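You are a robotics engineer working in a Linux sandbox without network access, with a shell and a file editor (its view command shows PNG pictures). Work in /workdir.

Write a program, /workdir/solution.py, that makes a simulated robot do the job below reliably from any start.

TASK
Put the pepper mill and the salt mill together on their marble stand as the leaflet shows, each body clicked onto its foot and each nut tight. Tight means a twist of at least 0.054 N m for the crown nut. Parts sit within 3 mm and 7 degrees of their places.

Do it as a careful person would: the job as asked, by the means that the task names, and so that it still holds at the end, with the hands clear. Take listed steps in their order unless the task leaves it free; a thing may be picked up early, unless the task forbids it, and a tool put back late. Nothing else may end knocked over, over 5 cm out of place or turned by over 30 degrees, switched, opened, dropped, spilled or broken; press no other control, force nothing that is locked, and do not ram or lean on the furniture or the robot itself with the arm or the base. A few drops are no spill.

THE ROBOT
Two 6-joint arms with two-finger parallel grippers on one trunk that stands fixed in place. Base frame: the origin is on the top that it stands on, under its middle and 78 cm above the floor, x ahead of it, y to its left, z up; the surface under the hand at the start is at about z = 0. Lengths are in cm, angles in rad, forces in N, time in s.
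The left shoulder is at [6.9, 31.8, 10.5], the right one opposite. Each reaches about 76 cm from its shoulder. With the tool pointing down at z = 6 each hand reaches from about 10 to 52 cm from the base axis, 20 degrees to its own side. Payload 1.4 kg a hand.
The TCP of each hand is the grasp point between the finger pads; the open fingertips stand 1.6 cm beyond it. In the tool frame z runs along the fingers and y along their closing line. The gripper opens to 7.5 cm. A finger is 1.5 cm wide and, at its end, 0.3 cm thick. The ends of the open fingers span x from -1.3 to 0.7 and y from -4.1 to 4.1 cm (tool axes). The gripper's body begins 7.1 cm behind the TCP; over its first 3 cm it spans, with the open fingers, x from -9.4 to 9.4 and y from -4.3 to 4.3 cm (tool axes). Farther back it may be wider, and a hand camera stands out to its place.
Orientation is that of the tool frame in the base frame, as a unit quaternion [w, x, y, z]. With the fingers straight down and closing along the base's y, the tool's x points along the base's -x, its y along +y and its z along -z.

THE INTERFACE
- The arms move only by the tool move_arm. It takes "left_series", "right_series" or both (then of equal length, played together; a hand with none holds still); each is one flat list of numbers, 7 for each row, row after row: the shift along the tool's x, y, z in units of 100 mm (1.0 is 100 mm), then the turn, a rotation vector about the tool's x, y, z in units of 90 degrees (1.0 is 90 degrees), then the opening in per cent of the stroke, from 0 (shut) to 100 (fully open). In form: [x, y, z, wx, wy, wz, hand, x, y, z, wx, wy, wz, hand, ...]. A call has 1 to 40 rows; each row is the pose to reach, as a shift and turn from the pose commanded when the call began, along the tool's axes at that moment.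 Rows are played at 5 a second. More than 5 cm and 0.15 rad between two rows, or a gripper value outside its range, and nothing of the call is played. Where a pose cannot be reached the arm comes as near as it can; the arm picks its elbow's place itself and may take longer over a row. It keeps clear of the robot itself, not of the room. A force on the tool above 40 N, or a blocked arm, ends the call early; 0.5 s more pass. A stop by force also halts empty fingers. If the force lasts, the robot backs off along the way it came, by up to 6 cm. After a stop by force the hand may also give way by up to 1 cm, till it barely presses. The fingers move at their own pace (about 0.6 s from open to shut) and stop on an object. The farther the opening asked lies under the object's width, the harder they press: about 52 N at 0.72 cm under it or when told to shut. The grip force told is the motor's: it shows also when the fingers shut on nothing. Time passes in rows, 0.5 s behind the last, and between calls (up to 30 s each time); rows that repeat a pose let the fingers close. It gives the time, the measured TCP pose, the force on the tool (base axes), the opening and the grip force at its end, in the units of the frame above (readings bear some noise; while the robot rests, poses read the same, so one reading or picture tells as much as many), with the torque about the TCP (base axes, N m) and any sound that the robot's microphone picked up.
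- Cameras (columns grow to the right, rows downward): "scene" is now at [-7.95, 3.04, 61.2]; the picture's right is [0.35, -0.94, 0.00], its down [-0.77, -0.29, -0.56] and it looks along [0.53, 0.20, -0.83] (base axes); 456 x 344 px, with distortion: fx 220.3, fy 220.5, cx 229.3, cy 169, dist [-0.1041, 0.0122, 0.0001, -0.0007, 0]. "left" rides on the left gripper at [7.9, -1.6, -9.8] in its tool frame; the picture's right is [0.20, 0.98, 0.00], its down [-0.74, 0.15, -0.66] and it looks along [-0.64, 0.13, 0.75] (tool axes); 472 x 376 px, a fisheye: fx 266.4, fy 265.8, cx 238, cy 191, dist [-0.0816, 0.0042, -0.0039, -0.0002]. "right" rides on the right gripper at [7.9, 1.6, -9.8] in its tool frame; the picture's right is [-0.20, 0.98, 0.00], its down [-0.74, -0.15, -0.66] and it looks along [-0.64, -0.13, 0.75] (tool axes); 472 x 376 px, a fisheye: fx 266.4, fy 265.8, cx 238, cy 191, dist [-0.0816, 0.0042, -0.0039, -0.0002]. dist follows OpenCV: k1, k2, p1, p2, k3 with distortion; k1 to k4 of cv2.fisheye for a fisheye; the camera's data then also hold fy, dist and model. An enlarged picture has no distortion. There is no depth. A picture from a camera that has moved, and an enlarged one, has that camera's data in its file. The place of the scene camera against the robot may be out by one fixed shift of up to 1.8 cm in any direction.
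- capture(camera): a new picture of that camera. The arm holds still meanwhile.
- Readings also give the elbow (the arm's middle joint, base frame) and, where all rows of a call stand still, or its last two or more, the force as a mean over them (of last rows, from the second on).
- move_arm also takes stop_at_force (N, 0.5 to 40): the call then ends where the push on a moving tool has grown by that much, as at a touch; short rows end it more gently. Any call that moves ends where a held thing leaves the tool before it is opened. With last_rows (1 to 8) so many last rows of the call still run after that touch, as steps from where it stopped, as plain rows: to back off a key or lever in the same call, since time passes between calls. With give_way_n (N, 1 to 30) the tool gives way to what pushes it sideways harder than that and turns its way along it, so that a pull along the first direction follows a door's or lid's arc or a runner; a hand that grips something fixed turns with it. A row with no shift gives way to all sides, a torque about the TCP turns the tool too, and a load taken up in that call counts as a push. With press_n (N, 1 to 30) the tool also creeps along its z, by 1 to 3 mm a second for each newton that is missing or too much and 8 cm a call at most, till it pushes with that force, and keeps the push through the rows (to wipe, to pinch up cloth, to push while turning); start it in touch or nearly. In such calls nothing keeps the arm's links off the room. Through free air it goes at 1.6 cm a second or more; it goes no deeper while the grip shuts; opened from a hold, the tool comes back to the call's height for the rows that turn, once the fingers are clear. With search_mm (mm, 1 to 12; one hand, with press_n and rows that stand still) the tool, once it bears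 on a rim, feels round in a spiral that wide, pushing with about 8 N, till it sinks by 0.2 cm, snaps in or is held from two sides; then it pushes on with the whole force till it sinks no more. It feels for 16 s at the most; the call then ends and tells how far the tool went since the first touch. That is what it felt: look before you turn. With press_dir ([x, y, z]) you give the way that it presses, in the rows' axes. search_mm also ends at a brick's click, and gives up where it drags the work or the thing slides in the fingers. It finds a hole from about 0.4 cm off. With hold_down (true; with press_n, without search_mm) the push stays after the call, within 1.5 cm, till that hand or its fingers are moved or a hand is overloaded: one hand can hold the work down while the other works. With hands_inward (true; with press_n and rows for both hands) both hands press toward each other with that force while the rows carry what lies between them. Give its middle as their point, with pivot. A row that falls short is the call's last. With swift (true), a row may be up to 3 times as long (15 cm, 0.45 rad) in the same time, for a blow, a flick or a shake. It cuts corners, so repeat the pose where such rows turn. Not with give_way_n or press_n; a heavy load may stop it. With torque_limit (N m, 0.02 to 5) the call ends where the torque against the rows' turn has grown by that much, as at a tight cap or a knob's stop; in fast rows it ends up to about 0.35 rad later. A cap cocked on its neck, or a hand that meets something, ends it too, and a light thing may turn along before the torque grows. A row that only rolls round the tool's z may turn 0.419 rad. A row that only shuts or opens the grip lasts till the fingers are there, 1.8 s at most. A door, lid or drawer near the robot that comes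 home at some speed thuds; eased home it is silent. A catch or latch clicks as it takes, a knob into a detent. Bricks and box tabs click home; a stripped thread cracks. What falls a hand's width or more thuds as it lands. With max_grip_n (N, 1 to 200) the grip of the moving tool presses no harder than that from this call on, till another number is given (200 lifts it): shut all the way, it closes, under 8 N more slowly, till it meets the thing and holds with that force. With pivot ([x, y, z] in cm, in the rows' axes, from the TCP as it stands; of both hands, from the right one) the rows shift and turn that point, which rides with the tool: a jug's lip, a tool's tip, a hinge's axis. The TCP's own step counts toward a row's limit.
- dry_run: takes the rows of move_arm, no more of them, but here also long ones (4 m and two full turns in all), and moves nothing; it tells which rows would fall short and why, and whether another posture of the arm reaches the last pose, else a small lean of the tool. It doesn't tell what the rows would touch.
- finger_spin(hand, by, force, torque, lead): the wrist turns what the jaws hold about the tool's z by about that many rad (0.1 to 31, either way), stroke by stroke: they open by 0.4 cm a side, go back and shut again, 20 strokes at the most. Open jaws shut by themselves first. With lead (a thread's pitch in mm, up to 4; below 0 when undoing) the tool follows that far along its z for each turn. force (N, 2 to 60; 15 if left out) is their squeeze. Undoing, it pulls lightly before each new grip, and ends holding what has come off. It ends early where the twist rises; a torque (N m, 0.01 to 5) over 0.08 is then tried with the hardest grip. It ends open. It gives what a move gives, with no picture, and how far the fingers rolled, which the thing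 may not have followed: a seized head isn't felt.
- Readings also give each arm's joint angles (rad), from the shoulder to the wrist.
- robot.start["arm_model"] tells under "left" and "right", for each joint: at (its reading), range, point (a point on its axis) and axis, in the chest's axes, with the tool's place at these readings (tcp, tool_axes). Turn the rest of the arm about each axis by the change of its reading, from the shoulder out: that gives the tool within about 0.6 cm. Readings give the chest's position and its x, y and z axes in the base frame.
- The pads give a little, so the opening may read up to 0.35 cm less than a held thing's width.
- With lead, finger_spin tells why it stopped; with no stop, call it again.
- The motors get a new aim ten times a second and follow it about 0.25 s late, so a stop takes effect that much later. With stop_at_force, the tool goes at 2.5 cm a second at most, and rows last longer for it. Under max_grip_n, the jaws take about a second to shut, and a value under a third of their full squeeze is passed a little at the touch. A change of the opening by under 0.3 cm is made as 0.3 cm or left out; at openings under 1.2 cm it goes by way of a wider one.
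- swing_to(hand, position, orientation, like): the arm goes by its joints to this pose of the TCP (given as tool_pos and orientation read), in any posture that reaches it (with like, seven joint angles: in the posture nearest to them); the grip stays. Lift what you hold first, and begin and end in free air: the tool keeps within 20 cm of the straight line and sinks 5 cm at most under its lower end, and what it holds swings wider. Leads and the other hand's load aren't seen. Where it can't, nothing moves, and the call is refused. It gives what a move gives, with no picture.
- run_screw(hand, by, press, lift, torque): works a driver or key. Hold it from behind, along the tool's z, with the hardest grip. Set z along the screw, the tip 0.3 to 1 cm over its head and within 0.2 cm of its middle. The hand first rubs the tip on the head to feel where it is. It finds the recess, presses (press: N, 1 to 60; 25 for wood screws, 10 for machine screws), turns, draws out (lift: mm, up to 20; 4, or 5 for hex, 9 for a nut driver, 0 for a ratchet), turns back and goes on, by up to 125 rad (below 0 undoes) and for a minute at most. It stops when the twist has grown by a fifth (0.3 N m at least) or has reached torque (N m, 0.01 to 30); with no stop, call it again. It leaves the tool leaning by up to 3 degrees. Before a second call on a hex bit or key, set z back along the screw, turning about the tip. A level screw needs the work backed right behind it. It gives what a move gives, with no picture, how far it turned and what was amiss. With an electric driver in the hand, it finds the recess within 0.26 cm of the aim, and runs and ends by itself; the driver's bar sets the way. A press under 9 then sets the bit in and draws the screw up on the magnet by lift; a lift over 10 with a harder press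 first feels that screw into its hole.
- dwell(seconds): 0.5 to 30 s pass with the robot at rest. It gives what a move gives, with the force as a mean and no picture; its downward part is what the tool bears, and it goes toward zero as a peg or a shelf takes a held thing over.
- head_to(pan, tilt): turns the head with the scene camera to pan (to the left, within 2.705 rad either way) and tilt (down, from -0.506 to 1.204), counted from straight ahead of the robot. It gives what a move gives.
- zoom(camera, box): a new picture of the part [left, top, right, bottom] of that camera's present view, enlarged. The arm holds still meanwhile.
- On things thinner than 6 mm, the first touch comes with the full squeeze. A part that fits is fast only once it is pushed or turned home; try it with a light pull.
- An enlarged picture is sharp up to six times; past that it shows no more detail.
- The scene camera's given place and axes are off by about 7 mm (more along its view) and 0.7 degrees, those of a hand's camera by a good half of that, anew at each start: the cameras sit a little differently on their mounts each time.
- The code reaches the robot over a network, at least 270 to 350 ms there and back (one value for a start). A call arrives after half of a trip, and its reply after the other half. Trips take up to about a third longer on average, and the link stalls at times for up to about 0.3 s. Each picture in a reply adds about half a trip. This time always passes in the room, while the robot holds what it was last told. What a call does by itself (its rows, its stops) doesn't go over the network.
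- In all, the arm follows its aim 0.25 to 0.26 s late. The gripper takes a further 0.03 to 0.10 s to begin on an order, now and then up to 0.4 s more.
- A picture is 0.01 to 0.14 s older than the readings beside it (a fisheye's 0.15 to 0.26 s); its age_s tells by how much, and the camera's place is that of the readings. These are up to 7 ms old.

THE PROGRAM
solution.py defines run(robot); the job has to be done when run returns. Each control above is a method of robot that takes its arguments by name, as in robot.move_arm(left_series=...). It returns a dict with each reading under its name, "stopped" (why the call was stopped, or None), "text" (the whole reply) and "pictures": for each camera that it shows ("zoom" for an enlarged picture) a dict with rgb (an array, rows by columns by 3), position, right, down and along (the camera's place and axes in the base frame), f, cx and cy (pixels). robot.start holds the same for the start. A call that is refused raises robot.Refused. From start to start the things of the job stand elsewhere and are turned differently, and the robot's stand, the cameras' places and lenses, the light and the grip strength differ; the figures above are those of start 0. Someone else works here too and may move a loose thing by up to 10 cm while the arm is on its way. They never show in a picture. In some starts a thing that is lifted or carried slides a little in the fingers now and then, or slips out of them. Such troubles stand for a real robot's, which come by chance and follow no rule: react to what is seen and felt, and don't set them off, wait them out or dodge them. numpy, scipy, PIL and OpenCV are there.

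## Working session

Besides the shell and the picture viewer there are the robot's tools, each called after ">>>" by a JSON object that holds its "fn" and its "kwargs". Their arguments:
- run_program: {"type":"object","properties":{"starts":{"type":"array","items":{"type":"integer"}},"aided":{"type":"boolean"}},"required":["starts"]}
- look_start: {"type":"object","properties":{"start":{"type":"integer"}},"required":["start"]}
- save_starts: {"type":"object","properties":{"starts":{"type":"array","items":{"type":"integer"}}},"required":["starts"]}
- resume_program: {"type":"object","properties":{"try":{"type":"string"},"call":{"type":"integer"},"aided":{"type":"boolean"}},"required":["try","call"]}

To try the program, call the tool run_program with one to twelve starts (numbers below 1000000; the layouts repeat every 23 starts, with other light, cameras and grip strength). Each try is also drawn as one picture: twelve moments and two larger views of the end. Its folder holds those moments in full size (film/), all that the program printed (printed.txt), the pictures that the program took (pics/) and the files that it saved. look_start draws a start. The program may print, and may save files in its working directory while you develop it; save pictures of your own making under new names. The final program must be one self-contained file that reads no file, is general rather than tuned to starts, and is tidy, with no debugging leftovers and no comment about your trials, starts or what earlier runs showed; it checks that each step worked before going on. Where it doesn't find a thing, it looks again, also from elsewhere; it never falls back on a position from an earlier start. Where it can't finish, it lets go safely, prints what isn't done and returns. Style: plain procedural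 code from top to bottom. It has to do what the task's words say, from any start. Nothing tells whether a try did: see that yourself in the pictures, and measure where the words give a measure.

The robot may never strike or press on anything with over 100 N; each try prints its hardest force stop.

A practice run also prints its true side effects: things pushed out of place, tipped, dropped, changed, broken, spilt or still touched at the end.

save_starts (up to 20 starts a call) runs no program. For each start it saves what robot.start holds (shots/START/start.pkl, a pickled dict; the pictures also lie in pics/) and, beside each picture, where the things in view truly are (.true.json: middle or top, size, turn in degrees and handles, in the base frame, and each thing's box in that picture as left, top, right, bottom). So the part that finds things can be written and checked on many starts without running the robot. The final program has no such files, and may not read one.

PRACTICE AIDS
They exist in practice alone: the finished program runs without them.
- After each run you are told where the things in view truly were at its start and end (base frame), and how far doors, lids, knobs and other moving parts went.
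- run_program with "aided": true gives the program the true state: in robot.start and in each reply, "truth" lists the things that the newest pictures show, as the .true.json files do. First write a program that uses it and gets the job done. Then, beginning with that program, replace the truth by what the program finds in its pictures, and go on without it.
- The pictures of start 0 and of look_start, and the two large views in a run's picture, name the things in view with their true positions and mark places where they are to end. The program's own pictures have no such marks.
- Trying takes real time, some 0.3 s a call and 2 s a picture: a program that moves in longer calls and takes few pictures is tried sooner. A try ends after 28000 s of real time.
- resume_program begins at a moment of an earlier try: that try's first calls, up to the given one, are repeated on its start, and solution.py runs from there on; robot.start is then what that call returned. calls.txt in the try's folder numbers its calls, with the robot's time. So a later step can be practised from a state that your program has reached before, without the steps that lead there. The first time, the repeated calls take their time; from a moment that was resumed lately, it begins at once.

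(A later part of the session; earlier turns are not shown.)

View /workdir/runs/031_start81/film.png

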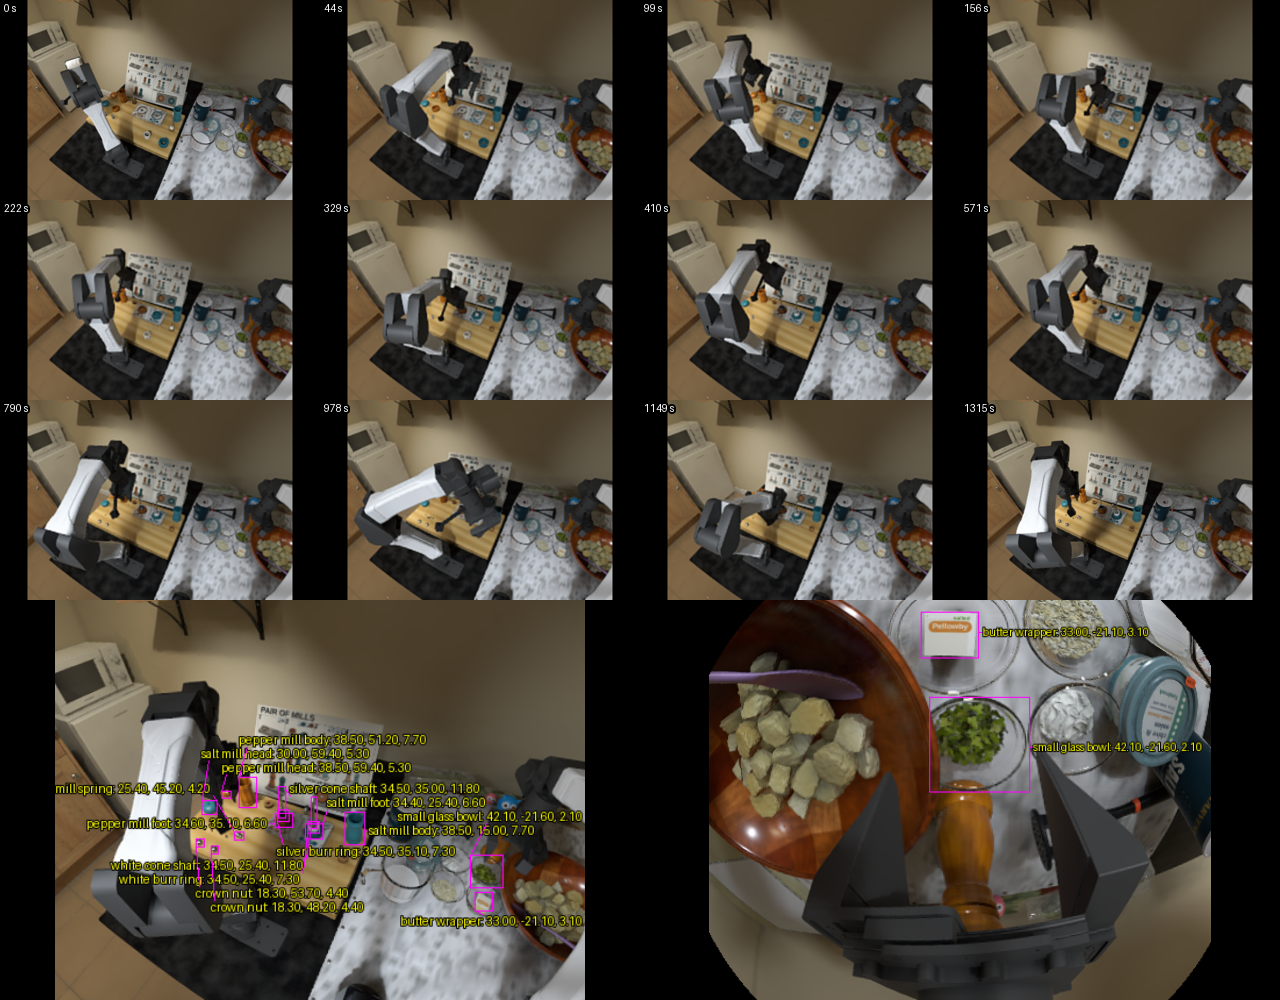

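```bash
cd /workdir; cat src/8_fit.py
```

```text
# ---------------------------------------------------------------- putting on

# Levels are heights of a part's lower end over the stand's top.
LEVEL = {'foot': 0, 'shaft': -0.8, 'ring': 0.4, 'spring': 1.9, 'body': 1.3, 'head': 8.9, 'nut': 12.2}
ROD_TOP = LEVEL['shaft'] + height('shaft')
THREAD_START, PITCH = 12.8, 0.1
# The twist (N m) to be read on a nut: the 0.054 asked for, and a margin for the reading's noise.
FIRM_TWIST = 0.11
# Narrow places on a part's way down: their level, how far it goes in, and how well it must be aimed.
GATES = {
    'foot': [(0.4, 0.4, 0.13)],
    'shaft': [(0.0, 0.8, 0.1)],
    'ring': [(1.9, 0.7, 0.1)],
    'spring': [(ROD_TOP, 0.6, 0.12)],
    'body': [(1.9, 0.4, 0.14)],
    'head': [(ROD_TOP, 0.6, 0.11), (9.5, 0.6, 0.2)],
    'nut': [(ROD_TOP, ROD_TOP - THREAD_START, 0.1)],
}
# Where to feel for a gate, as (ahead, left) of where it is seen.
FEELS = [(0, 0), (0, 0), (-.15, 0), (.15, 0), (0, .13), (0, -.13), (-.28, 0), (.28, 0)]
# These would swivel between the fingertips if they were pushed and turned where they catch.
DELICATE = ('ring', 'spring', 'head')


def carried(part):
    """Update the held part's pose from the hand's."""
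    P, R = tool_pose()
    part.pos, part.R = P + R @ part.hold[0], R @ part.hold[1]


def pose_holding(part, pos, R, axis=UP):
    """The tool pose nearest to R that has the held part along the axis with its lower end at pos."""
    R = swing(R @ part.hold[1][:, 2], axis) @ R
    return pos - R @ part.hold[0], R


def heading_of(R):
    return np.arctan2(-R[1, 0], -R[0, 0])


def stack(mill):
    return [part for (owner, _), part in S.parts.items() if owner == mill and part.fitted]


def level_of(part):
    return part.pos[2] - S.stand.pos[2]


def on_mill(mill, level):
    return seat(mill) + level * UP


def suppose_at(part, level):
    part.pos, part.R = on_mill(part.mill, level), np.eye(3)


def arrival_level(part):
    return max([1.2] + [LEVEL[t.kind] + height(t.kind) for t in stack(part.mill)]) + 1.7 + slide_room(part)


def room_at(part, poses):
    """Room to the joints' limits and to everything but the part's own mill."""
    room = min(joint_room(posture_for(*pose)) for pose in poses)
    return room, clearance(poses, GRIP[part.kind].opening, obstacles(part, *stack(part.mill)))


def plan_fitting(part):
    """Tool axes for putting a part on its mill. A shaft's square peg is kept square to the stand."""
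    R, plans = tool_pose()[1], []
    turns = bearing(seat(part.mill)) - heading_of(R) + np.arange(-60, 61, 10) * DEG
    if part.kind == 'shaft':
        peg = S.stand.R.T @ R @ part.hold[1][:, 0]
        turns = np.arange(-2, 3) * np.pi / 2 - np.arctan2(peg[1], peg[0])
    for turn in turns:
        poses = [pose_holding(part, on_mill(part.mill, level), rot(UP * turn) @ R)
                 for level in np.linspace(arrival_level(part), LEVEL[part.kind] + 0.5, 4)]
        room, gap = room_at(part, poses)
        if room > 0.02 and gap > 0.2:
            merit = min(gap, 2) + 10 * min(room, 0.12) + heading_merit(part.mill, heading_of(poses[0][1]))
            plans.append((merit, poses[0][1]))
    if not plans:
        raise Trouble(f'the {part.mill} mill is out of reach')
    return max(plans, key=lambda plan: plan[0])[1]


def visible_stack(part):
    """What is on the part's mill already and can be seen, each set to its proper place."""
    fixed = [t for t in stack(part.mill) if t is not part]
    for t in fixed:
        suppose_at(t, LEVEL[t.kind])
    covered = ('ring', 'spring') if any(t.kind == 'body' for t in fixed) else ()
    return [t for t in fixed if t.kind not in covered]


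def slipped(part, cams, others):
    """The likeliest poses that a part may have taken by sliding and swivelling between the fingertips."""
    grip, axes, guesses = on_axis(part, GRIP[part.kind].h), tool_pose()[1], []
    for angle in np.arange(-40, 41, 4) if part.kind == 'shaft' else np.arange(-27, 28, 9):
        guess = turned_about(part, grip, axes[:, 1] * angle * DEG)
        guess.score = snap(cams, guess, others, 1.8 if part.held else 0.4, axes[:, [0, 2, 1]])
        guesses.append(guess)
    return sorted(guesses, key=lambda guess: -guess.score)[:2]


def locate(part, cams, reach):
    """Fit a part, its mill and the hand camera's pose to a picture from each camera. Tells whether they agree."""
    hand, scene = cams
    fixed = visible_stack(part)
    others = fixed + [t for t in things(part) if flat_distance(t.pos, seat(part.mill)) > 1]
    axes, held = tool_pose()[1], part is S.held
    # A spring's outline is ragged, so a held one is taken to be midway between the jaws.
    centred = held and part.kind == 'spring'
    swivel = np.array([.03, .1, .03]) / (3 if part.kind == 'spring' else 1)

    def fit(guess, reach):
        if centred:
            guess.score = snap(cams, guess, others, 1.3 * reach, axes[:, [0, 2, 1]])
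        else:
            guess.score = snap(cams, guess, others, reach, ray_axes(hand, on_axis(guess, 1)), 1.5 * reach)
        grip = on_axis(guess, GRIP[part.kind].h)
        refine(cams, [guess] + fixed + [S.stand],
               [slack([guess], grip, [.15, .015 if centred else .15, .15], swivel, axes),
                slack([hand, guess] if held else [hand], grip, 0.2, 0.006), slack([scene], grip, 0.03),
                *[slack([t], t.pos, [.06, .06, .02], np.array([.015, .015, 0]) * (t.kind == 'shaft')) for t in fixed]],
               others)
        return guess

    shift = best_shift([hand], fixed + [S.stand], others + [part], reach + 0.2, ray_axes(hand, part.pos))[0]
    hand.pos = hand.pos - shift
    supposed = copy(part, pos=part.pos - shift * held, held=held)
    first = fit(copy(supposed), reach)
    for rod in fixed:
        if rod.kind == 'shaft' and rod.support < 0.8 and level_of(part) > 6 and part.kind != 'nut':
            find_lean(cams, rod, others + [first], 0.1)
            fit(first, reach)
    best = first
    if first.support < 0.86:
        rivals = [fit(guess, 0.3) for guess in slipped(supposed, cams, others)]
        lead = 0.15 if part.kind == 'spring' else 0.07
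        best = fit(max([first] + rivals, key=lambda guess: guess.support + lead * (guess is first)), 0.1)
    part.support, part.score = best.support, best.score
    if S.stand.support < 0.45 or part.support < (0.78 if part.kind == 'shaft' else 0.55):
        return False
    part.pos, part.R, R = best.pos, best.R, hand.R @ S.mount.R.T
    part.hold = (part.pos - hand.pos) @ R + S.mount.pos, R.T @ part.R
    if held and not centred and part.support > 0.7:
        S.mount.pos[1] -= 0.2 * np.clip(off_middle(part), -0.1, 0.1)
    P, R = tool_pose()
    S.drift = S.drift + part.pos - P - R @ part.hold[0]
    return True


def watch(part, reach):
    """Measure a part against its mill in both cameras; if that fails, seek it farther afield."""
    if part is S.held:
        carried(part)
    below = thing('rim', on_mill(part.mill, max(0, level_of(part) - 2.2)))
    points = np.vstack([circle(part, radius(part.kind), h) for h in (0, min(height(part.kind), 9))]
                       + [circle(below, 2.9 if level_of(part) < 6 else 0.5, 0)])
    for reach in (reach, reach + 1.2):
        cams = [look(points, 0.3 + reach), look(np.vstack([points, seat(part.mill)]), reach, 'scene')]
        if locate(part, cams, reach):
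            return
    raise Trouble(f'{name(part)} or its mill is not seen where it should be')


def gate_point(part, level):
    return on_axis(S.parts[part.mill, 'shaft'], height('shaft')) if level == ROD_TOP else on_mill(part.mill, level)


def lift_to(part, level, R):
    """The tool pose that has the held part straight above or below where it is, at this level."""
    return pose_holding(part, part.pos + (level - level_of(part)) * UP, R)


def line_up(part, R, level, offset, tolerance):
    """Bring the held part to just over a gate, aimed at it."""
    for round_ in range(5):
        goal = gate_point(part, level) + offset
        miss = np.linalg.norm(miss_below(goal, part.hold[0]))
        if miss > 0.6 or not 0.35 < level_of(part) - level < 1.35 or lean(part) > 3 * DEG:
            over = max(level_of(part), arrival_level(part) if miss > 1.2 else level + 0.85)
            move(lift_to(part, over, R), pose_holding(part, goal + (over - level) * UP, R),
                 pose_holding(part, goal + 0.85 * UP, R), step=1.5)
        elif miss < tolerance + 0.015 * round_:
            return
        trim(goal, part.hold[0], tolerance)
        watch(part, 0.3)


def free_turn(part, R, most):
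    """How far, up to `most`, the hand can turn about the mill with the part."""
    for turn in most * np.linspace(1, 0, 10):
        room, gap = room_at(part, [pose_holding(part, part.pos, rot(UP * turn * u) @ R) for u in (0.5, 1)])
        if room > 0.05 and gap > 0.7:
            break
    return turn


def twirl(part, R, most):
    """Turn the held part to and fro under a light push, so that it finds its way in."""
    turns = [free_turn(part, R, most), free_turn(part, R, -most), 0]
    poses = [pose_holding(part, part.pos, rot(UP * turn) @ R) for turn in turns]
    postures = postures_along(S.q, poses, 1.0, part.hold[0])
    push = pushing(-4 * UP, part.hold[0])
    play([aim + push for aim in aims_along(postures)])


def pass_gate(part, R, level, depth, tolerance):
    """Feed the held part through a narrow place; where it catches, lift it and feel round."""
    if level_of(part) > level + 2.5:
        move(*[pose_holding(part, on_mill(part.mill, over), R) for over in (level_of(part), level + 1.1)], step=1.2)
        watch(part, 0.4)
    for attempt, feel in enumerate(FEELS):
        line_up(part, R, level, rot(UP * heading_of(R))[:, :2] @ feel, tolerance)
        for push in range(2 if part.kind in DELICATE else 3):
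            if push < 2:
                dip(level_of(part) - level + depth + 0.2 + 0.2 * push, part.hold[0])
            else:
                twirl(part, R, (20 + 25 * (attempt > 0) * (part.kind == 'shaft')) * DEG)
            watch(part, 0.3)
            astray = flat_distance(part.pos, gate_point(part, level)) > 0.45 or lean(part) > 7 * DEG
            if level_of(part) < level - 0.55 * depth and not astray:
                return
            if astray or (part.kind in DELICATE and level_of(part) > level - 0.15):
                break
        move(lift_to(part, level + 0.9, R), step=1.2)
        watch(part, 0.3)
    raise Trouble(f'{name(part)} does not go in')


def lower_spring(spring, R):
    """Lead the spring down the rod. Being round it, the spring cannot be far from the mill's axis."""
    aside = (spring.pos - seat(spring.mill)) * [1, 1, 0]
    S.drift = S.drift - unit(aside) * max(0, np.linalg.norm(aside) - 0.3)
    move(pose_holding(spring, on_mill(spring.mill, LEVEL['spring'] + 1.6), R), step=1.2)
    watch(spring, 0.5)
    if flat_distance(spring.pos, seat(spring.mill)) > 0.5:
        raise Trouble(f'{name(spring)} is not round the rod')


def click_home(body, R):
    """Push the body down, harder and harder, till its catch snaps."""
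    rest = S.q - DROOP
    for force in (12, 24, 33, 39, 44, 48):
        if body.clicked or S.force[2] > 34:
            break
        play([rest + pushing(-force * UP, body.hold[0])] * 3)
    play([rest] * 2)
    if not body.clicked:
        raise Trouble(f'{name(body)} has not clicked')


def screw_down(nut, R):
    """Turn the nut down stroke by stroke till the fingers slide on it; grip harder while the twist is too small."""
    grip, level, lags, torques, hard, low = GRIP['nut'], level_of(nut), [], [], 0, 0
    R = pose_holding(nut, nut.pos, rot(UP * (bearing(nut.pos) - heading_of(R))) @ R)[1]
    first, last = free_turn(nut, R, 57 * DEG), free_turn(nut, R, -57 * DEG)

    def sweep(q, end, drop):
        postures, start = [q], rotvec(tool_pose(q)[1] @ R.T)[2]
        for turn in np.linspace(start, end, int(abs(end - start) / 0.135) + 2)[1:]:
            axes = rot(UP * turn) @ R
            postures.append(reachable_posture(on_mill(nut.mill, level + grip.h - drop) - axes @ TIP, axes))
        return postures

    pose = pose_holding(nut, nut.pos - 0.2 * UP, rot(UP * last) @ R)
    play(aims_along(postures_along(S.q, [pose], 1.0, nut.hold[0])))
    S.held = None
    for stroke in range(1, 49):
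        seated = hard > 0 and level < LEVEL['nut'] + 0.25
        back = sweep(S.q, (first + last) / 2 if seated else first, 0)
        forth = sweep(back[-1], last, 0.1)
        play([S.aim] + aims_along(back[1:] + forth), [grip.opening] * len(back) + [0] * len(forth),
             max_grip_n=grip.force + 9 * seated * max(1, hard - 1))
        level = max(level - PITCH * (first - last) / (2 * np.pi), LEVEL['nut'] - 0.1)
        lags.append(abs(S.aim - S.q)[5] * STIFFNESS[5])
        torques.append(S.torque[2])
        twist = np.mean(torques[-2:]) - min(np.median(torques), 0.07)
        rolled_off = not gripped(nut)
        if rolled_off:
            hard = max(hard, 1)
            set_jaws(grip.opening)
        elif torques[-1] > 0.115 or lags[-1] > np.median(lags) + 0.07:
            hard += 1
        else:
            hard = max(hard - 1, 0)
        if stroke % 5 == 0 or hard > 2 or rolled_off:
            watch(nut, 0.4 if rolled_off else 0.3)
            level = level_of(nut)
        low += level < LEVEL['nut'] + 0.12
        if level < LEVEL['nut'] + 0.25 and (hard > (2 if twist > FIRM_TWIST else 4) or low > 12):
            print(f'The twist on {name(nut)} reads {twist:.2f} N m.')
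            return
        if stroke > 9 and level > THREAD_START - 0.05:
            break
    raise Trouble(f'{name(nut)} does not come tight')


def backed_off(P, R):
    return raised(P - 3.5 * R[:, 2] * [1, 1, 0], R, P[2] - 3.5 * R[2, 2])


def let_go(part):
    S.held = None
    set_jaws(min(GRIP[part.kind].width + 1.4, FULL_OPENING))
    move(backed_off(*tool_pose()), step=1.5)


def sits(part):
    """Look whether a part that was let go is in its place."""
    suppose_at(part, LEVEL[part.kind])
    watch(part, 0.4)
    sunk = abs(level_of(part) - LEVEL[part.kind]) < {'spring': 0.45, 'nut': 0.33}.get(part.kind, 0.22)
    return sunk and flat_distance(part.pos, seat(part.mill)) < 0.33 and lean(part) < 5 * DEG


def over_mill(part):
    return flat_distance(part.pos, seat(part.mill)) < 2


def made_fast(part):
    """Whether a part can no longer be lifted off its mill."""
    return part.clicked or (part.kind == 'nut' and over_mill(part) and level_of(part) < THREAD_START - 0.1)


def take_again(part):
    """Grip a part that was left on its mill unfinished."""
    heading, tilt, part.fitting = part.fitting, GRIP[part.kind].tilts[0] * DEG, None
    suppose_at(part, LEVEL[part.kind])
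    travel(*backed_off(*grasp_pose(part, heading, tilt)), GRIP[part.kind].opening)
    watch(part, 0.8)
    move(grasp_pose(part, heading, tilt), step=1.5)
    grasp(part, heading, tilt, watch)


def put_on(part):
    """Bring the held part into its place, let it go and check it."""
    carried(part)
    arrived = over_mill(part) and level_of(part) < ROD_TOP
    R = tool_pose()[1] if arrived else plan_fitting(part)
    part.fitting = heading_of(R)
    if not arrived:
        travel(*pose_holding(part, on_mill(part.mill, arrival_level(part)), R))
    watch(part, 0.8)
    if not made_fast(part):
        for gate in GATES[part.kind][-1:] if arrived else GATES[part.kind]:
            pass_gate(part, R, *gate)
    if part.kind == 'body' and R[2, 2] > -np.cos(50 * DEG):
        # With the hand this flat, the wrist is too soft to push the body home.
        let_go(part)
        take_again(part)
        return put_on(part)
    {'spring': lower_spring, 'body': click_home, 'nut': screw_down}.get(part.kind, lambda *_: None)(part, R)
    let_go(part)
    if not sits(part):
        raise Trouble(f'{name(part)} does not sit in its place')
    suppose_at(part, LEVEL[part.kind])
    part.fitted = True


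# ---------------------------------------------------------------- the job

def take_off():
    """Lift the held part clear of its mill."""
    carried(S.held)
    if over_mill(S.held):
        P, R = tool_pose()
        move(raised(P, R, P[2] + arrival_level(S.held) - level_of(S.held)), step=1.2)
        carried(S.held)


def set_back(part):
    """Put the held part down at its home on the board."""
    P, R = pose_holding(part, *part.home)
    travel(P + 3.5 * UP, R)
    move((P, R), step=0.7)
    carried(part)
    let_go(part)


def lay_ready(part):
    """Lay a fallen part down on free ground, turned such that it can be taken with a low tilt."""
    cloud, plans = obstacles(), []
    places = np.r_[S.stand.pos[:2], board_z()] + grid(24, 3)
    usable = in_the_open(places) & (beyond_area(places) < 0) & (flat_distance(places, S.arm.points[0]) > 23)
    for place in places[usable]:
        for yaw in np.arange(0, 360, 20) * DEG:
            laid = on_its_side(part.kind, place, yaw)
            laid.pos += (place - grip_point(laid)) * [1, 1, 0]
            home = laid.pos, laid.R @ part.hold[1].T, laid.R[:, 2]
            poses = [grasp_pose(laid, 0, LOW_TILT), hover_pose(laid, 0, LOW_TILT), pose_holding(part, *home)]
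            if all(joint_room(posture_for(*pose)) > 0.15 for pose in poses):
                around = min(np.linalg.norm(cloud - point, axis=1).min() for point in surface(laid)[::5])
                if around > 1.2 and clearance(poses, GRIP[part.kind].opening, cloud) > 0.8:
                    plans.append((min(around, 5) - overhang(*poses[0]) - 0.05 * flat_distance(place, part.pos), home))
    if not plans:
        raise Trouble(f'there is no free ground for {name(part)}')
    part.home = max(plans, key=lambda plan: plan[0])[1]
    set_back(part)


def draw_back(keep):
    """Get the hand clear of everything; it keeps what it holds, or else stands it on the board."""
    if S.held and not made_fast(S.held):
        take_off()
        if not keep:
            set_back(S.held)
    elif S.opening == 0:
        S.held = None
        set_jaws(min(S.width + 1.4, FULL_OPENING))
    travel(*lookout(bearing(tool_pose()[0])))


def fetch(mill, kind, attempt):
    """Get a part into the hand, from wherever it is."""
    part = S.parts.get((mill, kind))
    if part and part.fitting is not None and over_mill(part):
        return take_again(part)
    if attempt:
        single_out(mill, kind, attempt)
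    elif not part:
        survey(attempt)
    if (mill, kind) not in S.parts:
        raise Trouble(f'the {mill} {kind} was not found')
    part = S.parts[mill, kind]
    if not pick(part, ways_to_grip(part)):
        lay_ready(part)
        pick(part, [(0, LOW_TILT, 0)])


def install(mill, kind):
    for attempt in range(8):
        try:
            if attempt:
                draw_back(keep=attempt % 3)
                follow_stand()
            if not S.held:
                fetch(mill, kind, attempt)
            return put_on(S.held)
        except (Trouble, S.robot.Refused) as trouble:
            print(f'{trouble}; trying again')
    raise Trouble(f'the {mill} {kind} could not be fitted')


def run(robot):
    steps = [(mill, kind) for kind in LEVEL for mill in MILLS]
    try:
        get_ready(robot)
        while steps:
            install(*steps[0])
            steps.pop(0)
        print('Both mills are assembled.')
    except (Trouble, robot.Refused) as trouble:
        print(f'Stopped: {trouble}. Not done:', ', '.join(' '.join(step) for step in steps))
    try:
        if S.parts:
            draw_back(keep=False)
    except (Trouble, robot.Refused) as trouble:
        print(f'The hand could not be drawn back: {trouble}.')
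```

```bash
cd /workdir; ls runs/031_start81 runs/031_start81/pics | head -30; ls runs/031_start81/pics | wc -l; head -5 runs/031_start81/calls.txt | cut -c1-300; wc -l runs/031_start81/calls.txt; cat dev/see.py; cat dev/lg.py; cat dev/hooks.py; cat dev/mk.sh
```

```text
runs/031_start81:
calls.txt
film
film.png
pics
printed.txt
solution.py

runs/031_start81/pics:
000_left.json
000_left.png
000_right.json
000_right.png
000_scene.json
000_scene.png
005_zoom.json
005_zoom.png
006_zoom.json
006_zoom.png
007_zoom.json
007_zoom.png
011_zoom.json
011_zoom.png
014_zoom.json
014_zoom.png
016_zoom.json
016_zoom.png
019_zoom.json
019_zoom.png
021_zoom.json
620
1 0.9 s swing_to
2 8.2 s move_arm
3 9.6 s move_arm
4 9.9 s zoom
5 10.9 s zoom
607 runs/031_start81/calls.txt
"""see.py COLS RADIUS RUN:N,N.. : logged fits -> dev/a.png (radius 0 = whole picture; trailing r = raw; h/s = only hand/scene)"""
from lib import *
import os
ims=[];rad=float(sys.argv[2]);size=int(os.environ.get('SZ',400))
for a in sys.argv[3:]:
    run,ns=a.split(':');V=views(run if 'start' in run else '022_start'+run)
    for n in ns.split(','):
        k=int(n.rstrip('rhs'));v=[v for v in V if v.n==k][-1]
        if v.fn=='look':
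            ims.append(draw(wake(v.cams[0]),[],[],f'{run} {n}',size));continue
        vars(S).update(pickle.loads(v.post));part=S.parts[v.key]
        items=[part]+(visible_stack(part)+[S.stand] if v.fn=='watch' else [])
        for j,c in enumerate(v.cams):
            if ('h' in n and j==1) or ('s' in n and j==0): continue
            ims.append(draw(wake(c),items,things(part),f'{run} {n} {part.kind} {getattr(part,"support",0):.2f}',size,(on_axis(part,min(1.5,height(part.kind)/2)),rad) if rad else None,'r' not in n))
montage(ims,int(sys.argv[1]))
"""lg.py RUN FROM TO : calls"""
from lib import *
run=sys.argv[1];L=pickle.load(open(glob.glob('/workdir/runs/'+(run if 'start' in run else '022_start'+run))[0]+'/log.pkl','rb'))
for i in range(int(sys.argv[2]),min(len(L),int(sys.argv[3])+1)):
    n,k,r=L[i]
    if isinstance(r,str): print(i,n,'REFUSED',r);continue
    if n=='zoom': print(i,'zoom',k['camera']);continue
    print(i,n,len(k.get('left_series',[]))//7,{a:b for a,b in k.items() if a!='left_series'},'t',r['time_s'],r['left_tool_pos'],r['left_joint angles'],'F',r['left_wrist_force'],'w',r['left_gripper_width'],r['left_grip_force'],[l for l in r['text'].split('\n') if not l.startswith(('time_s','left','right','chest','head pan'))])


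# ---- dev hooks
import pickle, time, gzip, base64, copy as pycopy, traceback
np.set_printoptions(precision=2,suppress=True,linewidth=200)
DEV=SimpleNamespace(log=[],n=0,base=0,shots=0,t0=time.time(),last={},off=False,views=[],truth=[],known={},quiet=False,f=open('trace.txt','w'))
def say(*a): print(f"[{DEV.n+DEV.base} {DEV.last.get('time_s',0):.0f}s]",*a,flush=True,file=DEV.f)
_print=print
def print(*a,**k):
    if 'file' not in k: say('PRINT',*a)
    _print(*a,**k)
class Tap:
    def __init__(s,r): s.r=r; s.start=r.start; s.Refused=r.Refused; DEV.log.append(('start',{},dict(r.start))); DEV.last=r.start
    def __getattr__(s,n):
        def f(**k):
            try: r=getattr(s.r,n)(**k)
            except s.Refused as e:
                say('REFUSED',n,e); DEV.n+=1; DEV.log.append((n,k,str(e))); raise
            DEV.n+=1
            q=dict(r);q['pictures']={c:dict(p,rgb=cv2.imencode('.jpg',p['rgb'],[1,95])[1]) for c,p in r.get('pictures',{}).items()}
            DEV.log.append((n,k,q))
            if 'time_s' in r: DEV.last=r
            if 'truth' in r and n=='zoom':
                if DEV.truth and DEV.tt==DEV.n-1: DEV.truth=r['truth']+[t for t in DEV.truth if not any(t['name']==u['name'] and t['centre']==u['centre'] for u in r['truth'])]
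                else: DEV.truth=r['truth']
                DEV.tt=DEV.n
            if r.get('stopped'): say('STOPPED',n,r['stopped'])
            for l in r['text'].split('\n'):
                if not l.startswith(('time_s','left','right','chest','head pan')) and 'times; it has' not in l and 'stops so far' not in l: say('   TEXT',l[:300])
            return r
        return f
def dump():
    if not DEV.off: pickle.dump(DEV.log,open('log.pkl','wb'));pickle.dump(DEV.views,open('views.pkl','wb'))
def slim(c):
    if not hasattr(c,'jpg'): c.jpg=cv2.imencode('.jpg',c.rgb,[1,95])[1]
    return SimpleNamespace(**{k:v if k=='jpg' else pycopy.copy(v) for k,v in vars(c).items() if k not in('image','fields','rgb')})
def state():
    for l in S.lens.values(): l.rgb=l.image=None
    return pickle.dumps({k:v for k,v in vars(S).items() if k not in('robot','sights')})
_look=look
DEV.cams=[]
def look(*a):
    c=_look(*a);DEV.cams=DEV.cams[-1:]+[c];DEV.views.append(SimpleNamespace(n=DEV.n+DEV.base,fn='look',cams=[slim(c)],args=a));return c
def logged(fn,count):
    f=globals()[fn]
    def g(part,reach):
        v=SimpleNamespace(fn=fn,key=(part.mill,part.kind),reach=reach,pre=state())
        try: return f(part,reach)
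        finally:
            v.n=DEV.n+DEV.base;v.post=state();v.truth=DEV.truth;v.cams=[slim(c) for c in DEV.cams[-count:]];DEV.views.append(v)
    globals()[fn]=g
logged('watch',2);logged('sight_loose',1)
def checkpoint(tag):
    d={k:v for k,v in vars(S).items() if k!='robot'}
    for l in d['lens'].values(): l.rgb=l.image=None
    pickle.dump(d,open(f'ck_{DEV.n+DEV.base:04d}_{tag}.pkl','wb'))
def restore(robot,b):
    vars(S).update(pickle.loads(gzip.decompress(base64.b64decode(b)))); S.robot=robot
def true_of(part):
    DEV.ts=np.r_[np.round((S.stand.pos[:2]-[39.5,30.2])/5)*5+[39.5,30.2],5.6]
    c=(on_axis(part,height(part.kind)/2)-S.stand.pos)@S.stand.R+DEV.ts;ts=[t for t in DEV.truth if part.kind in t['name'] and 'size' in t and 'holder' not in t['name']]
    if not ts: return ''
    t=min(ts,key=lambda t:np.linalg.norm(c-t['centre']))
    return f"| E{c-t['centre']} y{t['yaw']:.0f} t{t['tilt']} L{t['foot_top_z'][0]-5.6:.1f}"
def wrap(n,after,before=None):
    f=globals()[n]
    def g(*a,**k):
        b=before(*a,**k) if before else None;r=None
        try:
            r=f(*a,**k);return r
        finally: after(b,r,*a,**k)
    globals()[n]=g
def _w0(part,reach):
    if part is S.held: carried(part)
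    return part.pos.copy()
wrap('sight_loose',lambda p0,r,part,reach:say('sight',part.kind,'d',part.pos-p0,'z',round(part.pos[2]-board_z(),2),'s',round(part.support,2),'off',off_grip(part),true_of(part)),lambda part,reach:part.pos.copy())
wrap('watch',lambda p0,r,part,reach:say('watch',part.kind,'d',part.pos-p0,'L',round(level_of(part),2),'off',(part.pos-seat(part.mill))[:2],'lean',(part.R[:2,2]/DEG).round(1),'tip',(gate_point(part,ROD_TOP)-seat(part.mill))[:2] if level_of(part)>8 else '','s',round(getattr(part,'support',0),2),round(getattr(part,'score',0),2),[round(float(getattr(t,'support',0)),1) for t in (S.stand,S.parts[part.mill,'shaft'])],true_of(part)),_w0)
wrap('trim',lambda a,r,goal,about,tolerance:say('trim',a[0],'->',miss_below(goal,about),DEV.n-a[1]),lambda goal,about,tolerance:(miss_below(goal,about),DEV.n))
wrap('dip',lambda z,r,depth,about:say('dip',round(depth,2),round(z-tool_pose()[0][2],2)),lambda *a:tool_pose()[0][2])
wrap('click_home',lambda z,r,*a:say('click',r,[l[2]['left_wrist_force'][2] for l in DEV.log[z:]]),lambda *a:len(DEV.log))
wrap('twirl',lambda z,r,*a:say('twirl',round(z-tool_pose()[0][2],2)),lambda *a:tool_pose()[0][2])
wrap('pick',lambda z,r,part,ways:say('== picked',name(part),r,S.width,'heading',round(heading_of(tool_pose()[1])/DEG)))
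wrap('plan_grasp',lambda z,r,part,ways:lying(part) and say('plan',r and np.array(r)/DEG,'yaw',round(np.arctan2(part.R[1,2],part.R[0,2])/DEG)))
wrap('lay_ready',lambda z,r,part:say('laid',part.home[0]-S.stand.pos,part.home[2]))
def _st(part):
    return SimpleNamespace(fn='study',key=(part.mill,part.kind),pre=state(),part=pycopy.deepcopy(part))
def _st1(v,r,part):
    v.n=DEV.n+DEV.base;v.post=state();v.truth=DEV.truth;v.cams=[slim(c) for c in DEV.cams[-2:]];v.after=pycopy.deepcopy(part);DEV.views.append(v)
    say('study',part.kind,core(part)-S.stand.pos,'axis',part.R[:,2],'score',round(part.score,2),'s',round(getattr(part,'support',0),2),true_of(part))
wrap('study',_st1,_st)
def _ff(mill,kind,chosen,cams,tiles):
    DEV.views.append(SimpleNamespace(n=DEV.n+DEV.base,fn='fallen',key=(mill,kind),pre=state(),truth=DEV.truth,cams=[slim(c) for c in cams]))
wrap('suspects',lambda *a:0,_ff)
wrap('plan_fitting',lambda z,R,part:say('fit heading',None if R is None else round(heading_of(R)/DEG)))
wrap('survey',lambda z,r,a:say('survey',len(S.parts),' '.join(f'{m[0]}{k}{(p.pos[:2]-S.stand.pos[:2]).round(1)}' for (m,k),p in S.parts.items() if not p.fitted)))
wrap('get_ready',lambda z,r,robot:say('ready',getattr(S,'stand',None) and S.stand.pos,len(getattr(S,'sights',[])),S.mount.pos,S.lens['scene'].pos))
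wrap('install',lambda z,r,m,k:None,lambda m,k:(say('#### install',m,k),checkpoint(m[0]+k)))
#!/bin/bash
# mk.sh TEST [checkpoint.pkl]
cd /workdir; cat src/*.py dev/hooks.py > solution.py
if [ -n "$2" ]; then python3 -c "
import gzip,base64,re;print('CK=',base64.b64encode(gzip.compress(open('$2','rb').read())));print('DEV.base=',int(re.search(r'ck_(\d+)','$2').group(1)))" >> solution.py; fi
cat dev/$1.py >> solution.py; python3 -m py_compile solution.py; date
```

```bash
cd /workdir; awk 'NR>=195 && NR<=480' runs/031_start81/calls.txt | awk '{printf "%s:%s:%s ", $1,$2,substr($4,1,1)} END{print ""}'; cat runs/031_start81/pics/005_zoom.json; ls runs/031_start81/pics/*.png | sed 's/.*\///;s/_zoom.png//' | tr '\n' ' '
```

```text
195:394.5:m 196:397.3:m 197:399.4:m 198:406.6:m 199:406.9:z 200:407.4:z 201:410.0:m 202:413.4:m 203:416.8:m 204:417.2:z 205:417.6:z 206:422.9:m 207:426.4:m 208:426.7:z 209:427.2:z 210:429.1:z 211:429.6:z 212:433.8:m 213:437.2:m 214:437.5:z 215:438.0:z 216:443.3:m 217:443.6:z 218:444.1:z 219:448.1:m 220:448.4:z 221:448.9:z 222:453.6:m 223:453.9:z 224:454.4:z 225:460.2:m 226:464.3:m 227:464.6:z 228:470.1:m 229:470.4:z 230:470.9:z 231:473.0:z 232:473.5:z 233:477.1:m 234:477.4:z 235:477.9:z 236:479.9:z 237:480.4:z 238:485.1:m 239:488.5:m 240:492.0:m 241:492.3:z 242:492.8:z 243:496.7:m 244:500.1:m 245:500.5:z 246:500.9:z 247:504.0:m 248:507.4:m 249:507.8:z 250:508.3:z 251:512.0:m 252:515.4:m 253:518.8:m 254:519.1:z 255:519.6:z 256:523.6:m 257:524.0:z 258:524.4:z 259:526.4:z 260:526.9:z 261:529.3:m 262:529.6:z 263:530.1:z 264:534.5:m 265:537.9:m 266:538.2:z 267:538.7:z 268:542.6:m 269:546.0:m 270:546.3:z 271:546.8:z 272:550.8:m 273:554.3:m 274:554.6:z 275:555.1:z 276:559.3:m 277:562.8:m 278:563.1:z 279:563.6:z 280:567.6:m 281:571.1:m 282:571.4:z 283:571.9:z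 284:576.3:m 285:576.6:z 286:577.1:z 287:579.8:m 288:580.1:z 289:580.6:z 290:583.8:m 291:587.2:m 292:587.5:z 293:588.0:z 294:592.1:m 295:595.6:m 296:599.0:m 297:599.3:z 298:599.8:z 299:604.1:m 300:607.5:m 301:607.8:z 302:608.3:z 303:613.1:m 304:616.5:m 305:616.8:z 306:617.3:z 307:619.9:m 308:623.4:m 309:626.8:m 310:627.1:z 311:627.6:z 312:632.1:m 313:632.4:z 314:632.9:z 315:637.4:m 316:637.7:z 317:638.2:z 318:644.5:m 319:647.2:m 320:651.1:m 321:651.4:z 322:656.8:m 323:657.1:z 324:657.6:z 325:660.6:m 326:664.1:m 327:664.4:z 328:664.9:z 329:668.0:m 330:671.4:m 331:671.8:z 332:672.2:z 333:675.5:m 334:679.0:m 335:679.3:z 336:679.8:z 337:683.8:m 338:687.3:m 339:687.6:z 340:688.1:z 341:692.5:m 342:696.0:m 343:696.3:z 344:696.8:z 345:701.5:m 346:701.8:z 347:702.3:z 348:705.0:m 349:705.3:z 350:705.8:z 351:708.5:z 352:709.0:z 353:712.4:m 354:715.8:m 355:716.1:z 356:716.6:z 357:719.2:m 358:722.7:m 359:726.1:m 360:726.5:z 361:726.9:z 362:731.4:m 363:734.8:m 364:735.1:z 365:735.6:z 366:739.6:m 367:739.9:z 368:740.4:z 369:744.8:m 370:745.1:z 371:745.6:z 372:748.8:m 373:749.1:z 374:749.6:z 375:754.4:m 376:754.7:z 377:755.2:z 378:757.5:m 379:759.3:m 380:759.6:z 381:760.1:z 382:763.1:z 383:763.6:z 384:769.9:m 385:774.0:m 386:774.4:z 387:779.8:m 388:780.1:z 389:780.6:z 390:783.7:z 391:784.2:z 392:789.8:m 393:793.9:m 394:794.2:z 395:800.9:m 396:802.8:m 397:803.1:z 398:805.1:m 399:805.4:z 400:807.4:m 401:807.7:z 402:809.7:m 403:810.0:z 404:812.0:m 405:812.4:z 406:814.4:m 407:814.7:z 408:816.7:m 409:817.0:z 410:831.8:m 411:832.2:z 412:835.4:m 413:835.7:z 414:840.7:m 415:841.0:z 416:843.6:m 417:843.9:z 418:847.7:m 419:851.1:m 420:854.0:m 421:856.0:m 422:864.0:m 423:864.3:z 424:864.8:z 425:869.6:m 426:873.0:m 427:873.3:z 428:873.8:z 429:879.6:m 430:880.0:z 431:880.4:z 432:885.2:m 433:888.6:m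 434:888.9:z 435:889.4:z 436:893.1:m 437:896.5:m 438:900.0:m 439:900.3:z 440:900.8:z 441:905.2:m 442:908.7:m 443:909.0:z 444:909.5:z 445:912.2:z 446:912.7:z 447:916.4:m 448:919.2:m 449:923.1:m 450:923.5:z 451:928.8:m 452:929.1:z 453:929.6:z 454:932.1:z 455:932.7:z 456:938.0:m 457:941.5:m 458:944.9:m 459:945.2:z 460:945.7:z 461:947.9:z 462:948.4:z 463:951.7:m 464:957.7:m 465:960.4:m 466:962.0:m 467:963.9:m 468:966.6:m 469:969.6:m 470:970.0:z 471:976.5:m 472:978.3:m 473:978.6:z 474:980.6:m 475:981.0:z 476:983.0:m 477:983.3:z 478:985.3:m 479:985.6:z 480:987.6:m 
{"position": [10.33, 34.05, 30.31], "right": [-0.9356, 0.3407, -0.0923], "down": [0.0541, 0.3966, 0.9164], "along": [0.3488, 0.8524, -0.3895], "f": 489.9, "cx": 248.8, "cy": 193.8, "age_s": 0.161}000_left.png 000_right.png 000_scene.png 005 006 007 011 014 016 019 021 024 026 029 031 035 037 039 042 044 046 049 052 054 057 059 062 064 071 072 074 075 078 079 081 082 085 086 088 089 093 094 097 099 105 106 109 110 112 113 116 117 120 121 124 126 128 133 134 136 137 139 141 143 144 147 148 151 153 159 160 162 163 165 166 169 170 174 176 181 182 184 185 188 189 192 193 196 197 199 201 206 207 209 210 214 215 217 218 221 222 225 227 232 233 238 239 242 243 244 245 249 250 252 253 255 256 258 259 263 265 266 267 268 270 271 272 273 278 279 282 283 286 287 292 293 295 296 297 298 300 301 304 305 309 310 313 314 317 318 321 323 325 326 328 329 332 333 337 338 342 343 346 347 351 352 354 355 358 359 363 365 366 369 370 374 375 378 379 382 383 386 387 389 390 392 393 394 396 399 400 404 405 408 409 411 412 414 415 418 419 421 422 425 426 427 428 431 433 434 435 436 440 443 445 447 449 451 453 455 458 460 462 464 470 471 474 475 478 479 482 483 487 488 491 492 493 494 498 501 502 503 504 508 509 510 511 519 523 525 527 529 531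 533 535 537 539 541 543 545 548 550 552 554 556 558 560 563 565 575 577 579 581 590 591 594 595 598 599 602 603 606 607 611 612 615 616 618 619 622 623 624 625 629 630 632 633 637 638 639 640 643 644 645 646 651 653 654 655 656 
```

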